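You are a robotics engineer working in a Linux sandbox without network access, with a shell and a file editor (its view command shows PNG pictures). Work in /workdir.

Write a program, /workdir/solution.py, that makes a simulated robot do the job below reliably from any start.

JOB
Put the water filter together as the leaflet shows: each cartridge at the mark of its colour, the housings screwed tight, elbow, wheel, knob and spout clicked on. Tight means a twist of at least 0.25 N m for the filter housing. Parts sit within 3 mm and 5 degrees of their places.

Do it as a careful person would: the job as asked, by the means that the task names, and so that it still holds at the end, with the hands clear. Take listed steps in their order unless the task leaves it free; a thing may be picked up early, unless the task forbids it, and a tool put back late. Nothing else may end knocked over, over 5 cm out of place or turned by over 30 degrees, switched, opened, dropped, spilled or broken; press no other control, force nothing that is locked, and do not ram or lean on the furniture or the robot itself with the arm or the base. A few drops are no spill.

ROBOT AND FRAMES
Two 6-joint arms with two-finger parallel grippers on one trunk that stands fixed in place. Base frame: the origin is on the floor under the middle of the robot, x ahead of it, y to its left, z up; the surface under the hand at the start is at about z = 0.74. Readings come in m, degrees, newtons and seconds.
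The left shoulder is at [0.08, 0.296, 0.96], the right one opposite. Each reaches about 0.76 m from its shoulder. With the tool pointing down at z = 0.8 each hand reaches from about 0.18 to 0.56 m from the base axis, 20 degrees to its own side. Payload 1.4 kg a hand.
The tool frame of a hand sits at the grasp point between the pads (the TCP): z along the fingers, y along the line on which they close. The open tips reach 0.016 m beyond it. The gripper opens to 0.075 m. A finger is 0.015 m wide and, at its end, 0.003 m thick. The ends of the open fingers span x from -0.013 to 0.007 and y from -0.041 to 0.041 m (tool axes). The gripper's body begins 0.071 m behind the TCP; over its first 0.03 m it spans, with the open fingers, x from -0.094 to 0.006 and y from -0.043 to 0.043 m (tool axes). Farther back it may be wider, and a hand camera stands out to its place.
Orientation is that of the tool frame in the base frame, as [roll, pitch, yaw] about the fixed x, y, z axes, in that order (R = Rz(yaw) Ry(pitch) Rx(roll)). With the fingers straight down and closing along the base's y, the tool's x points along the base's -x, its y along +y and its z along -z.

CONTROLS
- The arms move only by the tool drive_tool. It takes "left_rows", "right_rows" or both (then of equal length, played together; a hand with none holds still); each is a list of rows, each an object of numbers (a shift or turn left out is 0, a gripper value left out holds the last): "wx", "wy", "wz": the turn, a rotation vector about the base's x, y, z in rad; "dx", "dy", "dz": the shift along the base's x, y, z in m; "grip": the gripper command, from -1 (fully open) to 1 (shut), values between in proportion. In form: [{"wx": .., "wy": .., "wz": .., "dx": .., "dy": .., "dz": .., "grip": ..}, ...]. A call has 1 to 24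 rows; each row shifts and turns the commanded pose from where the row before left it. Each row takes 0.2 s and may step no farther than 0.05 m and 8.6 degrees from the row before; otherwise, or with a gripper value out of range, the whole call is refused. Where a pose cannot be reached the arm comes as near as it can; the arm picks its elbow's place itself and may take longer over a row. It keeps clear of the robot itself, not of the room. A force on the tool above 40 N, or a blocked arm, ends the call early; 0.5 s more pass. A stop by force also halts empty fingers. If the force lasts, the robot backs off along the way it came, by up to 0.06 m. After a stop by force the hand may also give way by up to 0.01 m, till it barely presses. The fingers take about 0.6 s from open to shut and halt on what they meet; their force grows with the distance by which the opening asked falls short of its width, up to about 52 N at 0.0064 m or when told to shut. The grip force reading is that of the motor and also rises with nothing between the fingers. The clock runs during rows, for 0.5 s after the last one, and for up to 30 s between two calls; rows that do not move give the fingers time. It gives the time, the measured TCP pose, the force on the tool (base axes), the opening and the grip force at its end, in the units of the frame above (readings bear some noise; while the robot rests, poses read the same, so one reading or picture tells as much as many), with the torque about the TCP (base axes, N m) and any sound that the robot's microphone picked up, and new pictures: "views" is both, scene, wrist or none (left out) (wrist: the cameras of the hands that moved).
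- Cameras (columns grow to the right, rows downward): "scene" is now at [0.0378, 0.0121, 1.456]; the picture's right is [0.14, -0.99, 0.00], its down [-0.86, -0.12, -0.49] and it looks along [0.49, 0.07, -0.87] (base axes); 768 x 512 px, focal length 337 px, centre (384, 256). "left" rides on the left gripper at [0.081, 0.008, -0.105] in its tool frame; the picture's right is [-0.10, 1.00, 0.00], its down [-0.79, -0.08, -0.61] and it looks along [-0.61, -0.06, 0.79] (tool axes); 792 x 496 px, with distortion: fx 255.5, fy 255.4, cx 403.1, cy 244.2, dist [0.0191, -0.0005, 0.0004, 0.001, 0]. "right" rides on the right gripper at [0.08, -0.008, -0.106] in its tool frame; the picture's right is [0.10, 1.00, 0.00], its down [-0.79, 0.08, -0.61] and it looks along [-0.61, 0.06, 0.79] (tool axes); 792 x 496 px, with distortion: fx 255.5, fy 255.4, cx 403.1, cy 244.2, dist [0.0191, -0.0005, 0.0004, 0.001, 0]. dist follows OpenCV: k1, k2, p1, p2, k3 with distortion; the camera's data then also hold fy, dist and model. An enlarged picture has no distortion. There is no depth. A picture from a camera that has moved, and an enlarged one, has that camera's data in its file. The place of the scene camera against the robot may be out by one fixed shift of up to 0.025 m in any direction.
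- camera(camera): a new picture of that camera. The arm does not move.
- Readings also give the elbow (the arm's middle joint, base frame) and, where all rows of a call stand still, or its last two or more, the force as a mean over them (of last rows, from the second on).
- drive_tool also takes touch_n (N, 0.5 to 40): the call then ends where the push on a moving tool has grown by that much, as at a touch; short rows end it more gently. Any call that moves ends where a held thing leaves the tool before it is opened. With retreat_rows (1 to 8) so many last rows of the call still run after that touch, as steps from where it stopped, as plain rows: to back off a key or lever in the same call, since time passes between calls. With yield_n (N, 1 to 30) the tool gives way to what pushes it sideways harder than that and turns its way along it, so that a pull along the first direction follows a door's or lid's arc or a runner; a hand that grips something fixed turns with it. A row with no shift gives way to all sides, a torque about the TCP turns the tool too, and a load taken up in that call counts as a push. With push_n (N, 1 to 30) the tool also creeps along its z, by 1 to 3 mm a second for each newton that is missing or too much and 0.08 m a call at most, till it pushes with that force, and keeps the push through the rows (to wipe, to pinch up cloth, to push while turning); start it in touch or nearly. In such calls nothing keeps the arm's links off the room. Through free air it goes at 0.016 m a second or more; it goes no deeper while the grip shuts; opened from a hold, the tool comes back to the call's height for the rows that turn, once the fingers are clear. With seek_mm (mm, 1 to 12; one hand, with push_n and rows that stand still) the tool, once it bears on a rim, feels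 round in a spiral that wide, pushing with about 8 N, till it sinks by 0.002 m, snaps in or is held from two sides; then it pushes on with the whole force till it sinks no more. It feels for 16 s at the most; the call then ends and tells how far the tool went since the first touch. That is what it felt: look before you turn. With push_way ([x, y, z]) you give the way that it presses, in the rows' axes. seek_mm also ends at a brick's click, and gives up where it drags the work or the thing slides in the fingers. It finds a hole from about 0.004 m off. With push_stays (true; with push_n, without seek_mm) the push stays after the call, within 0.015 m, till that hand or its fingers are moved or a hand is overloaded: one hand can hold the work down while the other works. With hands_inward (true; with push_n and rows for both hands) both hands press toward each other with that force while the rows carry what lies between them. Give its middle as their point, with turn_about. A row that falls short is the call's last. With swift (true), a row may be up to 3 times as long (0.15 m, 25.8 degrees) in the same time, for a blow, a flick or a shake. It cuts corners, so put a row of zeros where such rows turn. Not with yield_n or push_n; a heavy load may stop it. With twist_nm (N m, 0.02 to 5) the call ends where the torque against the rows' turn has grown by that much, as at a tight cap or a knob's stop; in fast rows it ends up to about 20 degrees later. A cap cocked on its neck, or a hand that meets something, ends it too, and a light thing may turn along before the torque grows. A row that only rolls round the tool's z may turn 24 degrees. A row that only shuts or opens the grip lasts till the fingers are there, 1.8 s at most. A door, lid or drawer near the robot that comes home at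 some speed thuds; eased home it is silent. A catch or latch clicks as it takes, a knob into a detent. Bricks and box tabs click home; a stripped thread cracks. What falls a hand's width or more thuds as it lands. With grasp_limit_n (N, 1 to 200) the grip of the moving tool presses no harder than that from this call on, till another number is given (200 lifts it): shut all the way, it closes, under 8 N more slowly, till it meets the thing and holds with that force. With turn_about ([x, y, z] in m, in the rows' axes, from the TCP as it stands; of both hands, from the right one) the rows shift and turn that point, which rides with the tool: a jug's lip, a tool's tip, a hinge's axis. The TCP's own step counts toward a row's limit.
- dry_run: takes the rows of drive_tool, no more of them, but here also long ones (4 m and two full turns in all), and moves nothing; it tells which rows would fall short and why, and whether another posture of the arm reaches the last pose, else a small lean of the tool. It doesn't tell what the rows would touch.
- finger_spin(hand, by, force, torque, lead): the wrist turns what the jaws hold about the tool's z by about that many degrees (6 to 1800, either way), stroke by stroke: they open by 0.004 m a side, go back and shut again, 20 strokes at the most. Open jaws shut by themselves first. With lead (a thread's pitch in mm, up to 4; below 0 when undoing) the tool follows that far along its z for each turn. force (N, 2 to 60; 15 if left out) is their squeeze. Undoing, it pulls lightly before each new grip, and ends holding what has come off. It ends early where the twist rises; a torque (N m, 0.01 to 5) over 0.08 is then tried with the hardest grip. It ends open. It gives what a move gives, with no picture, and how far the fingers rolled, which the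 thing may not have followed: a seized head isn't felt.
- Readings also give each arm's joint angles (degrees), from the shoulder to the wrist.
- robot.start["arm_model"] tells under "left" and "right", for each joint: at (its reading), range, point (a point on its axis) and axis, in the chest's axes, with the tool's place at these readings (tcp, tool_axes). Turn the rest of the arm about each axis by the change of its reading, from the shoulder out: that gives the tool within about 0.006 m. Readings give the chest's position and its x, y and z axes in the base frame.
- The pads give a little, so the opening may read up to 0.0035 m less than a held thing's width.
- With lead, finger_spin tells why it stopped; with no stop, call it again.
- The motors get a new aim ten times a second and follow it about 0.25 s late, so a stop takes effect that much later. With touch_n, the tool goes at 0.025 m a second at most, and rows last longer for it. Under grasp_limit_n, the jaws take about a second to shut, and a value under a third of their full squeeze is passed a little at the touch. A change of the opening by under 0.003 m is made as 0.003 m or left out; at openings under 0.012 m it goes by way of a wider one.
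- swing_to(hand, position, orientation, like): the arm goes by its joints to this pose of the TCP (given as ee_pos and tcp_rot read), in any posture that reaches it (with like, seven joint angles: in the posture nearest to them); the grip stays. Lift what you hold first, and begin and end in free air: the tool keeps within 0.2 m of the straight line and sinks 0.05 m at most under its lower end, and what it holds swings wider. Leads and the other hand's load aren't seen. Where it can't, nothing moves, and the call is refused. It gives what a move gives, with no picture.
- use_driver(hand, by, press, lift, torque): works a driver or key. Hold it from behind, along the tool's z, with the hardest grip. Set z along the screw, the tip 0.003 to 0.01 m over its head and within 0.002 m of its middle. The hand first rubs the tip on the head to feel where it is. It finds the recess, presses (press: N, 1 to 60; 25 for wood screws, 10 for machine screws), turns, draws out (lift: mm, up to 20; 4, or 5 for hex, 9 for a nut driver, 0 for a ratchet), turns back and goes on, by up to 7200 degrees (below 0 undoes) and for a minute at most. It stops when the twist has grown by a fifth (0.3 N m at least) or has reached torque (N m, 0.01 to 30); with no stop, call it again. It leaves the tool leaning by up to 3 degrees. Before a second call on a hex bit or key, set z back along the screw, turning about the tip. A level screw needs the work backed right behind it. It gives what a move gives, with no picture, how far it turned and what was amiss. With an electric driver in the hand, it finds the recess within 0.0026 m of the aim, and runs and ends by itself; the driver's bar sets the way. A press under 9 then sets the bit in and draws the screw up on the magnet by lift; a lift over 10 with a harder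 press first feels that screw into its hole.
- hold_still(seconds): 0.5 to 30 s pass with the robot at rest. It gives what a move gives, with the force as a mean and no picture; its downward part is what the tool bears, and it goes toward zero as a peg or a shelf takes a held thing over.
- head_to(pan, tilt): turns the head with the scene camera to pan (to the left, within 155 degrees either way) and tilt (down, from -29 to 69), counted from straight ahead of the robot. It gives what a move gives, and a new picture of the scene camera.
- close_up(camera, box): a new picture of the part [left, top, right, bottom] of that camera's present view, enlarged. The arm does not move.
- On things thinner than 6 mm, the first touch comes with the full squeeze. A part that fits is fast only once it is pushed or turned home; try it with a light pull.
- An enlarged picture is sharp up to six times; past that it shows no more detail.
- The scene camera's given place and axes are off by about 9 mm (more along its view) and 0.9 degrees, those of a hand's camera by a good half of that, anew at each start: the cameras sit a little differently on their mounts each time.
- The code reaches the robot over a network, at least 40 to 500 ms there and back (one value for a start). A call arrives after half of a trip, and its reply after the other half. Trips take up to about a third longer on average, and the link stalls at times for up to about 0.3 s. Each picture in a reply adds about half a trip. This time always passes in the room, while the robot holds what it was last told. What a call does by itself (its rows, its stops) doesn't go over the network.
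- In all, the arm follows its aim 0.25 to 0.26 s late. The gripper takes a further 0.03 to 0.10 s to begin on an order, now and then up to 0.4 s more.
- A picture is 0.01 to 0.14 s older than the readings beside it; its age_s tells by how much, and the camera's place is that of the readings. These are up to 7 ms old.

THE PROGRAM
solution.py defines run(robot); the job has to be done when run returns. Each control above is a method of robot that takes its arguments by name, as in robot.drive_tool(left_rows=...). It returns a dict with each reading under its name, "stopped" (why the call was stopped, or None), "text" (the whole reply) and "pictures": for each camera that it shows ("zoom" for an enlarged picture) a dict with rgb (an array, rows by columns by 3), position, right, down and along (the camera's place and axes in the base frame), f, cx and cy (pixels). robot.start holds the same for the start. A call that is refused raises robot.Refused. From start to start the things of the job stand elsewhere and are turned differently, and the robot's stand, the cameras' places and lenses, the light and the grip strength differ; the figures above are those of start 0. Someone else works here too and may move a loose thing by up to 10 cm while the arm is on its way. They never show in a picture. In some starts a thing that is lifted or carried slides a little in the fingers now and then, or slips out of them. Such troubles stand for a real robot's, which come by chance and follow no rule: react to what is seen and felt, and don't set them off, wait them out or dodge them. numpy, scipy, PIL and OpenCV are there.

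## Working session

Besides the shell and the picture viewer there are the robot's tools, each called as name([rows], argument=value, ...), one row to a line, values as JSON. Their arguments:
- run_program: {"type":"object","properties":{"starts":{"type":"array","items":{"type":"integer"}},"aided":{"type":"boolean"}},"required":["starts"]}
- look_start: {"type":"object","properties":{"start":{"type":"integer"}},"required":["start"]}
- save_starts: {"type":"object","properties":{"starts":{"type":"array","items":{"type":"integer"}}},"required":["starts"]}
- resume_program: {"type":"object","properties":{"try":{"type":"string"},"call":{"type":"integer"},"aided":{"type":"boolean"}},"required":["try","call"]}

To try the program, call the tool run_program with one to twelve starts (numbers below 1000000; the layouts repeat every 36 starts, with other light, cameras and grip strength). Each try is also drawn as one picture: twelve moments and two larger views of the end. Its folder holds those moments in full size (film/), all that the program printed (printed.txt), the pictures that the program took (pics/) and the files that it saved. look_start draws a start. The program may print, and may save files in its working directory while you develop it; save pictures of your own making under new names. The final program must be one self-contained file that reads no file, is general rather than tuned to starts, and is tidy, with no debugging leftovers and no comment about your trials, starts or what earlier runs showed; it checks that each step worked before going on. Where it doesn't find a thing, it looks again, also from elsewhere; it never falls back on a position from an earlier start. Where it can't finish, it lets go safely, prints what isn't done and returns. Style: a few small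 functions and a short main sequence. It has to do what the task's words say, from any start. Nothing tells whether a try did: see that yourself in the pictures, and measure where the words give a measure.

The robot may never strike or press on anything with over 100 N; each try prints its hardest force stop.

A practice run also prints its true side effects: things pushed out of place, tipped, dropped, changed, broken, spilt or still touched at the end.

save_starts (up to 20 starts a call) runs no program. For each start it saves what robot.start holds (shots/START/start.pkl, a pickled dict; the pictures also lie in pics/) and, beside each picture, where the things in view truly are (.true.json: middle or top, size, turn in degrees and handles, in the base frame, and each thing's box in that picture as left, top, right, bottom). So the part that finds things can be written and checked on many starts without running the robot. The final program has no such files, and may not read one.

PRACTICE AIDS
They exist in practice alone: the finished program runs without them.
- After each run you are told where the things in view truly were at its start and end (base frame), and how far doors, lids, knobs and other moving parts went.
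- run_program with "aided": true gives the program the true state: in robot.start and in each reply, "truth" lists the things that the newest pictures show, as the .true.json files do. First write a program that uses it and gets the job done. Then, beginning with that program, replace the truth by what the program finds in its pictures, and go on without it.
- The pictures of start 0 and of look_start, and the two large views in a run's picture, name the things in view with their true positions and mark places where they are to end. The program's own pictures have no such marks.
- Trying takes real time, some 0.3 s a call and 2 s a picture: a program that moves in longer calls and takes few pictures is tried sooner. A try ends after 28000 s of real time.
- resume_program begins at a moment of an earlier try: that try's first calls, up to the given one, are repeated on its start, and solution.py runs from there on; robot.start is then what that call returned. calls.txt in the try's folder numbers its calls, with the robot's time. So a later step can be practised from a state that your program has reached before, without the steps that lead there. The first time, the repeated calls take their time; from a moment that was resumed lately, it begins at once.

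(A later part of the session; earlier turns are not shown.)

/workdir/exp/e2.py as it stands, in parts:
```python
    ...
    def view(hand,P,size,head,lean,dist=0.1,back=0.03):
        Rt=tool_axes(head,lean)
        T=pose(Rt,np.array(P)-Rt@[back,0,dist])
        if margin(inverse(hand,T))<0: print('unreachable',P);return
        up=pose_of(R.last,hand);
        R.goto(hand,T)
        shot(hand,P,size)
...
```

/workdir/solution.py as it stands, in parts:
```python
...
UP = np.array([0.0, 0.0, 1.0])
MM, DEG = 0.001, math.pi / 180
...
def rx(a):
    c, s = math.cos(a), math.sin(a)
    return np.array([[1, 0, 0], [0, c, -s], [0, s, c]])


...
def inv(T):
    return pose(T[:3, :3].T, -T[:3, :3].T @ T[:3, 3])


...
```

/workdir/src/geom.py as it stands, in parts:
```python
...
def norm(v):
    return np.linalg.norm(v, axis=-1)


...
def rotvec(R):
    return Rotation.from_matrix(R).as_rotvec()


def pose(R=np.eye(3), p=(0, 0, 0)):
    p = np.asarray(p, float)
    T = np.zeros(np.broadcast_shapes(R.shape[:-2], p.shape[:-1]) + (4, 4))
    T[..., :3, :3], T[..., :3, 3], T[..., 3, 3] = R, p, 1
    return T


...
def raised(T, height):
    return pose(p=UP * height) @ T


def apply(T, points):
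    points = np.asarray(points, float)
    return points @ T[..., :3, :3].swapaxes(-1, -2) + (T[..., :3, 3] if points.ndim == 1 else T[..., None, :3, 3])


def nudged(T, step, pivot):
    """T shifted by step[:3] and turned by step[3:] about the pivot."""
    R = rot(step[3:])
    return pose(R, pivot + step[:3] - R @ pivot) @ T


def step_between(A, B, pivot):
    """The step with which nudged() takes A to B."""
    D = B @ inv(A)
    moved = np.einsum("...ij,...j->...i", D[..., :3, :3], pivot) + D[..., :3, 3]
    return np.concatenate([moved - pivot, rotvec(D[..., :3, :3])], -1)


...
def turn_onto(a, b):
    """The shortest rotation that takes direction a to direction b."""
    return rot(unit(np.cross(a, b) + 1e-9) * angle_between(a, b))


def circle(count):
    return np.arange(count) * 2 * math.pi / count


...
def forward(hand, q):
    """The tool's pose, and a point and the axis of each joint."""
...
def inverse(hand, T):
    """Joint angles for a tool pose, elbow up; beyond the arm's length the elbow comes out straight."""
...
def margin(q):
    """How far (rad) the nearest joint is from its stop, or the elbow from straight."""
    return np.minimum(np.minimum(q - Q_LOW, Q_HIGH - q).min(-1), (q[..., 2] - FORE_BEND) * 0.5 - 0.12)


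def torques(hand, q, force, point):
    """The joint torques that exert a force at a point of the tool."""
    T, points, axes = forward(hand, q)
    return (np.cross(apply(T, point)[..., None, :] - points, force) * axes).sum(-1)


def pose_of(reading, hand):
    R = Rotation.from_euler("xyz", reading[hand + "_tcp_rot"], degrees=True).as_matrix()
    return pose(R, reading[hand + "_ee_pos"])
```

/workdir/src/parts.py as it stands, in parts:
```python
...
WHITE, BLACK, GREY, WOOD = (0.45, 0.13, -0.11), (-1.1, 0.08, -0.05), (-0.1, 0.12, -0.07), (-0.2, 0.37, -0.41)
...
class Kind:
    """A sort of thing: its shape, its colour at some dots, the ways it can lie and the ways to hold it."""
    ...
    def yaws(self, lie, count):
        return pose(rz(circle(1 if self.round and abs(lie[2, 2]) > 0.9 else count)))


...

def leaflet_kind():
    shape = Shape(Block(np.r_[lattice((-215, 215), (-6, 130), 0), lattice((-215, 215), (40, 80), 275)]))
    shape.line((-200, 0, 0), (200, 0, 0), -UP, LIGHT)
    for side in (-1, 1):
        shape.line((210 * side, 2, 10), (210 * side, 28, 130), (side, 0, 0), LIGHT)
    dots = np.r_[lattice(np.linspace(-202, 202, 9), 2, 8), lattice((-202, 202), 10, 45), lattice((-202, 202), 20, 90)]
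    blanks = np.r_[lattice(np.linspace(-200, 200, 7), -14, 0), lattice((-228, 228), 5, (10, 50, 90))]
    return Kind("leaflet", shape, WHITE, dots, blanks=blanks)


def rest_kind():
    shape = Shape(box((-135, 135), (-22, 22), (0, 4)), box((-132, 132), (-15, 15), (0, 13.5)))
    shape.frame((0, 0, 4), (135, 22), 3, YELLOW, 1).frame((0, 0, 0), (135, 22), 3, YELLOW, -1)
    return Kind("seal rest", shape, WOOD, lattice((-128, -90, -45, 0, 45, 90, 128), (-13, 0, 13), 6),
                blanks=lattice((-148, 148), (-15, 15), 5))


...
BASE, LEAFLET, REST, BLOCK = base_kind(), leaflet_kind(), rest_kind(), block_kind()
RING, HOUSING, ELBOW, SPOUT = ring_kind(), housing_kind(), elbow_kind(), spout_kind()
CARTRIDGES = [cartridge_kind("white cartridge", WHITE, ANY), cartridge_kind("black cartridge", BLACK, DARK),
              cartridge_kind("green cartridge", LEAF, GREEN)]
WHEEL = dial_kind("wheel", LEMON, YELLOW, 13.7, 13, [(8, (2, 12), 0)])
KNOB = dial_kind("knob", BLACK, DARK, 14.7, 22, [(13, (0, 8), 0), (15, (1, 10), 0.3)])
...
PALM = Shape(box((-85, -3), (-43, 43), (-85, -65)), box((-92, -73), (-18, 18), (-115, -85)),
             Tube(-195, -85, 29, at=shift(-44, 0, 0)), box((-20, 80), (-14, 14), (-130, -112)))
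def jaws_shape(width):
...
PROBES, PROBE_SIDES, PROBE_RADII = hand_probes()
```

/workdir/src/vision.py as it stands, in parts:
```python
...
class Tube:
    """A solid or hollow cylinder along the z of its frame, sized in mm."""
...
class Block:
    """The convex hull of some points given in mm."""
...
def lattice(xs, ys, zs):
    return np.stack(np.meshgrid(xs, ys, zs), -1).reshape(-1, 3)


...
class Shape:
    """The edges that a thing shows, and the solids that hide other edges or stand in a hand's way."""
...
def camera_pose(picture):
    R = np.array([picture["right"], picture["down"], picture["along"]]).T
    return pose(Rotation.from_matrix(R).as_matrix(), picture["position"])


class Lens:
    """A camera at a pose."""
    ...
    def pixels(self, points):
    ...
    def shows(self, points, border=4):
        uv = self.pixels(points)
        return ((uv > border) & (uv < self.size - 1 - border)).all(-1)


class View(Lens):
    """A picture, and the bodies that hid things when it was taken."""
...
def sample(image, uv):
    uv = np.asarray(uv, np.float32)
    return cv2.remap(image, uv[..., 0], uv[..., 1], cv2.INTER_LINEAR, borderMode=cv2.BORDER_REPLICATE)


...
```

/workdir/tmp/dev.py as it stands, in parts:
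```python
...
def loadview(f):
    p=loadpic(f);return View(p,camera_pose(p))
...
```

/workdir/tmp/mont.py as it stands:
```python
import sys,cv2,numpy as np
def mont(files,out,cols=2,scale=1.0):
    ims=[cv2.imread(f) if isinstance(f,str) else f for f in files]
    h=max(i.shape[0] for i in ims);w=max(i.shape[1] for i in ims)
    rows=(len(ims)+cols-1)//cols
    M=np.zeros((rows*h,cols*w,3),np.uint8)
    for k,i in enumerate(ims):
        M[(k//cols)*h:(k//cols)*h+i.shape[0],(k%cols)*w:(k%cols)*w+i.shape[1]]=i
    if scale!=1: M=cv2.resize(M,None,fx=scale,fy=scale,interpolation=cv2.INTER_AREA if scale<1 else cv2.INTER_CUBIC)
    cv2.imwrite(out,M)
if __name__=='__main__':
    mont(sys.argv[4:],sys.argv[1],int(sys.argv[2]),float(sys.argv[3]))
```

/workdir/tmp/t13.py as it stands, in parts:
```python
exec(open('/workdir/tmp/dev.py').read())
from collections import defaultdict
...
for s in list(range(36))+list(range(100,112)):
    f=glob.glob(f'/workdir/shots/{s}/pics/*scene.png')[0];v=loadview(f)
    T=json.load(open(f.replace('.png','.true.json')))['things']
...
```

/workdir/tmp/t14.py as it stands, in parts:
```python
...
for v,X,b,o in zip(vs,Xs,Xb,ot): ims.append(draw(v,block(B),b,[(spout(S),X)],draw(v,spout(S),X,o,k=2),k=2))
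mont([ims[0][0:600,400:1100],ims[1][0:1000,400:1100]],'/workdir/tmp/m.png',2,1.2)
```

```bash
cd /workdir && python - <<'EOF'
import re
s=open('src/parts.py').read()
a=s.index('def leaflet_kind');b=s.index('def rest_kind')
s=s[:a]+'''def leaflet_kind():
    def on_sheet(xs, heights):
        return lattice(xs, 0, heights) @ rx(30 * DEG)

    shape = Shape(Block(np.r_[lattice((-215, 215), (-6, 200), 0), on_sheet((-215, 215), 305)]))
    shape.line((-200, 0, 0), (200, 0, 0), -UP, LIGHT)
    for side in (-1, 1):
        shape.line(*on_sheet(210 * side, (10, 150)), (side, 0, 0), LIGHT)
    dots = np.r_[on_sheet(np.linspace(-200, 200, 9), 9), on_sheet((-200, 200), (45, 90, 130))]
    blanks = np.r_[lattice(np.linspace(-200, 200, 7), -16, 0), on_sheet((-226, 226), (10, 50, 90))]
    return Kind("leaflet", shape, WHITE, dots, blanks=blanks)


'''+s[b:]
open('src/parts.py','w').write(s)
EOF
cat > src/arm.py <<'EOF'


# ---------------------------------------------------------------- the arms and cameras

ROW_KEYS = ("dx", "dy", "dz", "wx", "wy", "wz")
OPEN = 0.075
STIFFNESS = np.array([80.0, 80, 80, 10, 10, 10])
# What an arm's model may be out by: joint zeros, sag, the foot's pose and the camera's pose.
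ARM_DOUBT = np.r_[np.array([1, 1.2, 1.2, 3.5, 3.5, 3.5]) * DEG, np.array([0.15, 0.2, 1, 1.2]) * DEG,
                  [15 * MM] * 3, [0.7 * DEG] * 3, [5 * MM] * 3, [0.5 * DEG] * 3]


class Setback(Exception):
    """A step has gone wrong, and may be tried again."""


class Eye:
    """A camera; its pose is known once the robot has been calibrated."""

    def __init__(self, cell, name):
        self.cell, self.name, self.picture = cell, name, cell.robot.start["pictures"][name]

    def lens(self):
        return Lens(self.picture, self.camera())

    def whole(self):
        return View(self.cell.robot.camera(camera=self.name)["pictures"][self.name], self.camera(), self.screens())

    def zoom(self, points, detail=0.3 * MM):
        """An enlarged view of the points, with no finer pixels there than `detail`."""
        lens = self.lens()
        uv = lens.pixels(points).clip(0, lens.size)
        finest = detail * lens.f[0] / norm(np.mean(points, 0) - lens.eye)
        size = lens.size * np.clip(max(finest, 1.12 * (np.ptp(uv, axis=0) / lens.size).max()), 1 / 6, 1)
        low = ((uv.min(0) + uv.max(0) - size) / 2).clip(0, lens.size - size)
        if size[0] > 0.85 * lens.size[0]:
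            return self.whole()
        reply = self.cell.robot.close_up(camera=self.name, box=[int(v) for v in (*low, *(low + size))])
        return View(reply["pictures"]["zoom"], lens.T, self.screens())

    def screens(self):
        return [body for arm in self.cell.arms for body in arm.bodies()]


class Head(Eye):
    def __init__(self, cell):
        super().__init__(cell, "scene")
        self.mount = np.eye(4)

    def turn(self, pan, tilt):
        self.picture = self.cell.robot.head_to(pan=pan, tilt=tilt)["pictures"]["scene"]

    def camera(self):
        return camera_pose(self.picture) @ self.mount

    def level(self, X):
        """Corrects the camera's pose so that X, as seen by it, stands level on the table; gives X corrected."""
        C = self.camera()
        fix = nudged(np.eye(4), np.r_[0, 0, 0, rotvec(turn_onto(X[:3, 2], UP))], C[:3, 3])
        fix = raised(fix, TABLE - (fix @ X)[2, 3])
        self.mount = self.mount @ inv(C) @ fix @ C
        return fix @ X


class Arm(Eye):
    """An arm with its hand and camera. Joint angles are those read; poses are the true ones."""

    def __init__(self, cell, hand):
        super().__init__(cell, hand)
        self.errors, self.sightings, self.held = np.zeros(len(ARM_DOUBT)), [], None
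        self.note(cell.robot.start)
        self.aim = self.q
        self.mount = inv(pose_of(cell.robot.start, hand)) @ camera_pose(self.picture)

    def note(self, reply):
        self.q = inverse(self.name, pose_of(reply, self.name))
        self.width, self.reply = reply[self.name + "_gripper_width"], reply

    def sag(self, q, errors):
        weight = torques(self.name, q, -10 * UP, [-0.044, 0, -0.11])
        return errors[:6] + weight * np.r_[0, errors[6:10], 0]

    def foot(self, errors):
        return nudged(np.eye(4), errors[10:16], FOOT[self.name])

    def tool(self, q=None, errors=None):
        q, errors = self.q if q is None else q, self.errors if errors is None else errors
        return self.foot(errors) @ forward(self.name, q + self.sag(q, errors))[0]

    def camera(self, q=None, errors=None):
        errors = self.errors if errors is None else errors
        return self.tool(q, errors) @ nudged(self.mount, errors[16:], self.mount[:3, 3])

    def joints(self, T):
        true = inverse(self.name, inv(self.foot(self.errors)) @ T)
        return true - self.sag(true - self.sag(true, self.errors), self.errors)

    def links(self, q):
        """The elbow, wrist and cross joints."""
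        return apply(self.foot(self.errors), forward(self.name, q + self.errors[:6])[1][..., 2:5, :])

    def balls(self, q, opening):
        """Balls that wrap the hand, the wrist and the forearm: places and radii."""
        hand = apply(self.tool(q), PROBES + np.outer(PROBE_SIDES, [0, opening / 2, 0]))
        mix = np.array([(0.8, 0.2, 0), (0.6, 0.4, 0), (0.4, 0.6, 0), (0.2, 0.8, 0), (0, 1, 0), (0, 0.5, 0.5), (0, 0, 1)])
        return np.concatenate([hand, mix @ self.links(q)], -2), np.r_[PROBE_RADII, [0.055] * 7]

    def bodies(self):
        T, (elbow, wrist, cross) = self.tool(), self.links(self.q)
        limbs = [Tube(-30, norm(b - a) / MM + 30, r, at=pose(turn_onto(UP, b - a), a))
                 for a, b, r in ((FOOT[self.name], elbow, 60), (elbow, wrist, 50), (wrist, cross, 45))]
        return [(jaws_shape(self.width / MM), T), (PALM, T), (Shape(*limbs), np.eye(4))]

    def sight(self, fit, X, camera, floor, fingers=False):
        """Refines the arm's model by a fit of a thing whose pose X is known."""
        whiten = inv(np.linalg.cholesky(fit.covariance + floor @ floor.T))
        self.sightings.append((self.q, X @ inv(fit.X) @ camera, fit.pivot, whiten, fingers))
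        q, seen, pivot, whiten, fingers = map(np.array, zip(*self.sightings))

        def misfit(x):
            errors = x * ARM_DOUBT
            frame = np.where(fingers[:, None, None], inv(self.tool(q, errors)), np.eye(4))
            steps = step_between(seen, frame @ self.camera(q, errors), pivot)
            return np.r_[x, np.einsum("nij,nj->ni", whiten, steps).ravel()]

        self.errors = least_squares(misfit, self.errors / ARM_DOUBT, ftol=1e-4).x * ARM_DOUBT

    def drive(self, path, free=True, grip=None, **options):
        """Plays joint angles as rows. In free air, the next rows make up for most of what these fell short."""
        for first in range(0, len(path), 24):
            T = forward(self.name, np.vstack([self.aim, path[first:first + 24]]))[0]
            rows = [dict(zip(ROW_KEYS, map(float, step))) for step in step_between(T[:-1], T[1:], T[:-1, :3, 3])]
            if grip is not None:
                rows[0]["grip"] = float(1 - 2 * grip / OPEN)
            reply = self.cell.robot.drive_tool(**{self.name + "_rows": rows}, **options)
            for arm in self.cell.arms:
                arm.note(reply)
            self.aim = self.q if reply["stopped"] else path[first:first + 24][-1]
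            if reply["stopped"]:
                raise Setback(f"the {self.name} arm was stopped: {reply['stopped']}")
        if free:
            self.aim = self.aim + 0.6 * (self.q - self.aim)

    def follow(self, path, pace=1.0, **options):
        """Goes smoothly through a dense path of joint angles; pace 1 is the fastest."""
        path = path + np.outer(np.linspace(1, 0, len(path)), self.aim - path[0])
        T = forward(self.name, path)[0]
        step = step_between(T[:-1], T[1:], T[:-1, :3, 3])
        effort = np.max([norm(step[:, :3]) / 0.045, norm(step[:, 3:]) / 0.135, np.abs(np.diff(path, axis=0)).max(1) / 0.18], 0)
        gone = np.r_[0, np.cumsum(effort / pace + 1e-9)]
        t = np.linspace(0, 1, 2 + int(1.35 * gone[-1]))[1:]
        t = gone[-1] * (t + 0.65 * t * (1 - t) * (2 * t - 1))
        self.drive(np.array([np.interp(t, gone, column) for column in path.T]).T, **options)

    def line(self, A, B, count=12):
        step = step_between(A, B, A[:3, 3])
        return self.joints(np.array([nudged(A, step * t, A[:3, 3]) for t in np.linspace(0, 1, count)]))

    def glide(self, T, pace=0.25, **options):
        path = self.line(self.tool(), T)
        if margin(path).min() < -0.03:
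            raise Setback(f"the {self.name} arm cannot reach there")
        self.follow(path, pace, **options)

    def settle(self, T, point, within=0.8 * MM, tries=5):
        """Brings a point of the tool to where it is at pose T; the joints' friction leaves a new error each time."""
        for _ in range(tries):
            if norm(apply(self.tool(), point) - apply(T, point)) < within:
                break
            self.glide(T)

    def jaws(self, opening, force=200):
        self.drive(self.aim[None], False, opening, grasp_limit_n=force)
EOF
cat > src/survey.py <<'EOF'


# ---------------------------------------------------------------- finding things


class Thing:
    """One thing of the kit. Its pose counts from its carrier: the base, the arm that holds it, or nothing."""

    def __init__(self, kind):
        self.kind, self.carrier, self.local, self.views = kind, None, None, []

    @property
    def X(self):
        return self.frame() @ self.local

    def frame(self):
        return np.eye(4) if self.carrier is None else self.carrier.tool() if isinstance(self.carrier, Arm) else self.carrier.X

    def put(self, X, carrier=None):
        self.carrier = carrier
        self.local = inv(self.frame()) @ X

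    @property
    def middle(self):
        return apply(self.X, self.kind.middle)

    @property
    def body(self):
        return self.kind.shape, self.X


def tints(view):
    """Each pixel's colour as counted from the table's."""
    spots = lattice(np.arange(0.24, 0.76, 0.02), np.arange(-0.56, 0.57, 0.02), TABLE)
    colours = sample(view.log, view.pixels(spots[view.shows(spots)])[None])[0]
    blueness = colours[:, 2] - colours[:, 0]
    table = np.median(colours[blueness >= np.percentile(blueness, 55)], 0)
    return (view.log - table) @ np.array([[1 / 3, 1, 0], [1 / 3, -1, -1], [1 / 3, 0, 1]], np.float32)


def likeness(tint, colour):
    """From 0 to 1, how near tints come to a colour."""
    tolerance = np.r_[0.28, [0.025 + 0.22 * norm(colour[1:])] * 2] + [0, 0.03, 0.03] * np.array(colour[0] < -0.8)
    return np.exp(-0.5 * (((tint - colour) / tolerance) ** 2).sum(-1)).astype(np.float32)


def table_top(view):
    """The table's outline, as far as the view shows it."""
    spots = np.stack(np.meshgrid(np.arange(0.05, 1.0, 0.01), np.arange(-0.9, 0.9, 0.01), TABLE, indexing="ij"), -1)[:, :, 0]
    tint = sample(tints(view), view.pixels(spots))
    plain = (np.abs(tint) < (0.5, 0.05, 0.05)).all(-1) & view.shows(spots)
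    plain = cv2.morphologyEx(plain.astype(np.uint8), cv2.MORPH_OPEN, np.ones((3, 3)))
    _, labels, stats, _ = cv2.connectedComponentsWithStats(plain)
    return ConvexHull(spots[(plain > 0) & (stats[labels, cv2.CC_STAT_AREA] > 150)][:, :2]).equations


def inside(outline, points):
    """How far points lie inside an outline."""
    return -(points[..., :2] @ outline[:, :2].T + outline[:, 2]).max(-1)


def proposals(kind, view, spots, known):
    """Poses on the spots, likeliest first, at which the view has the kind's colour outside the known bodies."""
    like = likeness(tints(view), kind.colour)
    for shape, X in known:
        for solid in shape.solids:
            cv2.fillConvexPoly(like, cv2.convexHull(view.pixels(apply(X, solid.corners)).round().astype(np.int32)), 0)
    like = cv2.GaussianBlur(like, (0, 0), 0.8)
    near = cv2.dilate(like, np.ones((5, 5)))
    scores, poses = [], []
    for lie in kind.lies:
        for turned in kind.yaws(lie, 24 if kind.radius < 0.12 else 60) @ lie:
            dots, blanks, at = apply(turned, kind.dots), apply(turned, kind.blanks), spots
            for dot in dots[[0, -1]]:
                at = at[sample(near, view.pixels((at + dot)[:, None]))[:, 0] > 0.15] if len(at) else at
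            if len(at):
                values = sample(like, view.pixels(at[:, None] + np.r_[dots, blanks]))
                score = values[:, :len(dots)].mean(1) - values[:, len(dots):].sum(1) / max(1, len(blanks))
                best = np.argsort(-score)[:60]
                scores += list(score[best])
                poses += list(pose(p=at[best]) @ turned)
    order = np.argsort(scores)[::-1]
    return [poses[i] for i in order if scores[i] > max(0.12, 0.3 * scores[order[0]])]


def clusters(kind, poses, count):
    """Up to so many groups of poses; those of a group lie at one place, and differ clearly from each other."""
    groups = []
    for X in poses:
        group = next((g for g in groups if norm(apply(X - g[0], kind.middle)) < 0.9 * kind.radius), None)
        axes = [2] if kind.round else [0, 2]
        if group is None and len(groups) < count:
            groups.append([X])
        elif group and len(group) < (24 if kind in (ELBOW, SPOUT) else 6):
            if all(abs(X[2, 3] - Y[2, 3]) > 8 * MM or norm((X - Y)[:3, axes].T).max() > 0.4 for Y in group):
                group.append(X)
    return groups


def best_fit(kind, guesses, view, spread):
    fits = [Fit(kind.shape, X, [view], apply(X, kind.middle), spread) for X in guesses]
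    return max(fits, key=lambda fit: fit.share * min(1, fit.count / 60) + 1e-4 * fit.count)
EOF
cat > tmp/t15.py <<'EOF'
exec(open('/workdir/tmp/dev.py').read())
kinds=[BASE,LEAFLET,REST,BLOCK,RING,*CARTRIDGES,HOUSING,WHEEL,KNOB,ELBOW];ims=[]
for s in map(int,sys.argv[1:]):
    v=loadview(glob.glob(f'/workdir/shots/{s}/pics/*scene.png')[0]);top=table_top(v);im=v.rgb[:,:,::-1].copy()
    known=[];t0=time.time()
    for k in kinds:
        st=0.008 if k.radius>.1 else 0.006
        spots=lattice(np.arange(.15,.95,st),np.arange(-.75,.75,st),TABLE+(0.014 if k is RING else 0));spots=spots[inside(top,spots)>0.01]
        t=time.time();G=clusters(k,proposals(k,v,spots,[b for b in known if k is not RING]),3 if k in(RING,HOUSING) else 1)
        if s==int(sys.argv[1]):print(k.name,len(spots),round(time.time()-t,2),[len(g) for g in G])
        for g in G:
            known.append((k.shape,g[0]))
            for p in v.pixels(apply(g[0],k.dots)):cv2.circle(im,tuple(p.round().astype(int)),1,(0,0,255),-1)
            cv2.putText(im,k.name[:7],tuple(v.pixels(g[0][:3,3]).astype(int)+[0,18]),0,.4,(0,255,255))
    ims.append(im[60:400])
mont(ims,'/workdir/tmp/m.png',2,1.2)
EOF
python tmp/t15.py 102 103 104 106 109 110
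```

```text
base 13283 0.25 [6]
leaflet 13283 0.19 [6]
seal rest 13283 0.08 [4]
spout block 23537 0.02 [1]
ring 23537 0.02 [1, 1, 1]
white cartridge 23537 0.07 [6]
black cartridge 23537 0.12 [6]
green cartridge 23537 0.07 [6]
housing 23537 0.09 [6, 5, 4]
wheel 23537 0.07 [6]
knob 23537 0.11 [6]
elbow 23537 0.23 [24]
```

View /workdir/tmp/m.png

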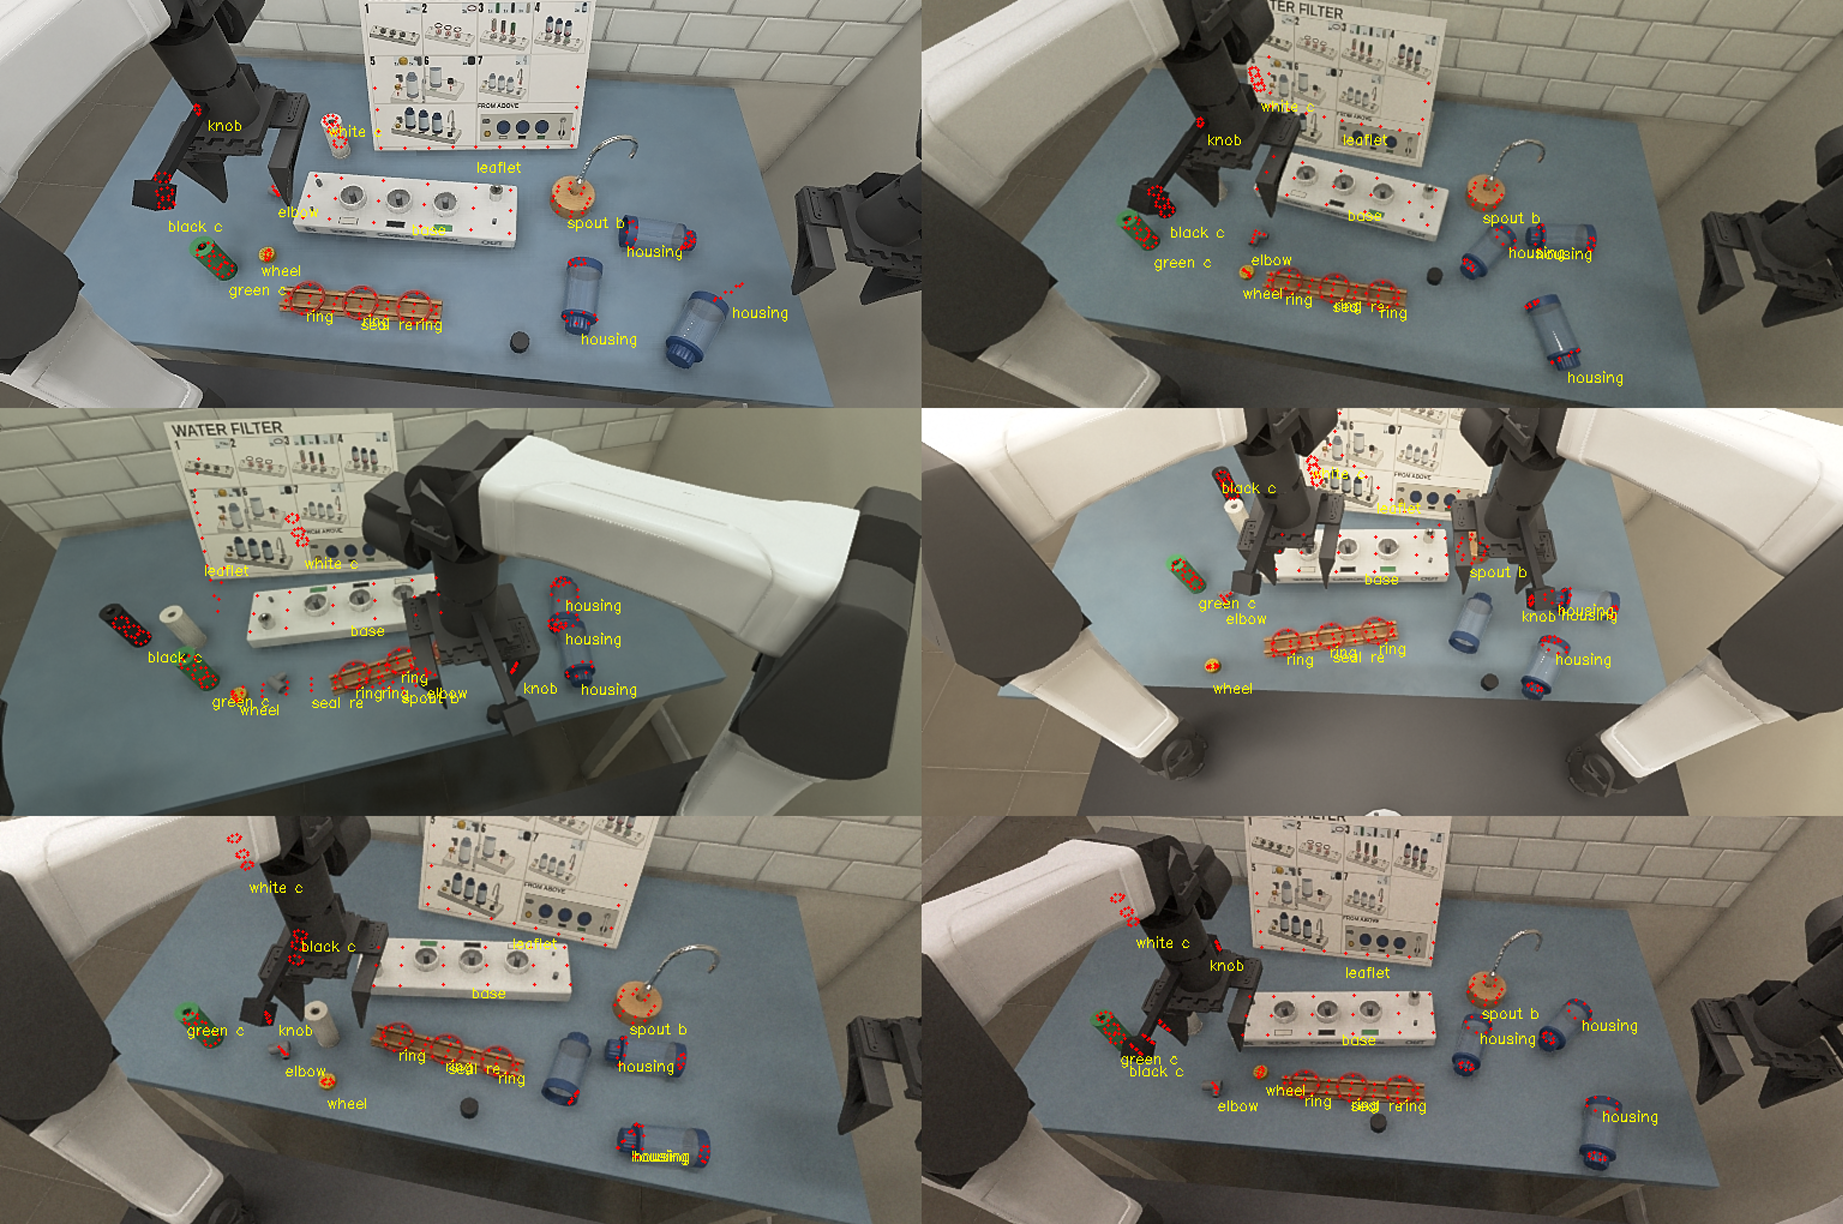

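```bash
cd /workdir && python - <<'EOF'
exec(open('/workdir/tmp/dev.py').read())
ims=[]
for s,bx in ((102,(450,200,690,380)),(109,(430,210,670,390)),(106,(420,180,660,360))):
    v=loadview(glob.glob(f'/workdir/shots/{s}/pics/*scene.png')[0]);t=tints(v)[bx[1]:bx[3],bx[0]:bx[2]]
    ims+=[v.rgb[bx[1]:bx[3],bx[0]:bx[2],::-1],np.dstack([(likeness(t,np.array(NAVY))*255).astype(np.uint8)]*3),np.dstack([((t[...,2]-t[...,1])*500).clip(0,255).astype(np.uint8)]*3),np.dstack([(-t[...,0]*250).clip(0,255).astype(np.uint8)]*3)]
    k=(t[...,2]-t[...,1])>0.25;print(np.percentile(t[k],[10,50,90],axis=0))
mont(ims,'/workdir/tmp/m.png',4,1.6)
EOF
```

```text
[[-0.79 -0.2   0.19]
 [-0.53 -0.13  0.23]
 [-0.36 -0.09  0.28]]
[[-0.76 -0.17  0.19]
 [-0.46 -0.12  0.23]
 [-0.31 -0.08  0.26]]
[[-0.91 -0.16  0.18]
 [-0.61 -0.1   0.21]
 [-0.38 -0.08  0.26]]
```

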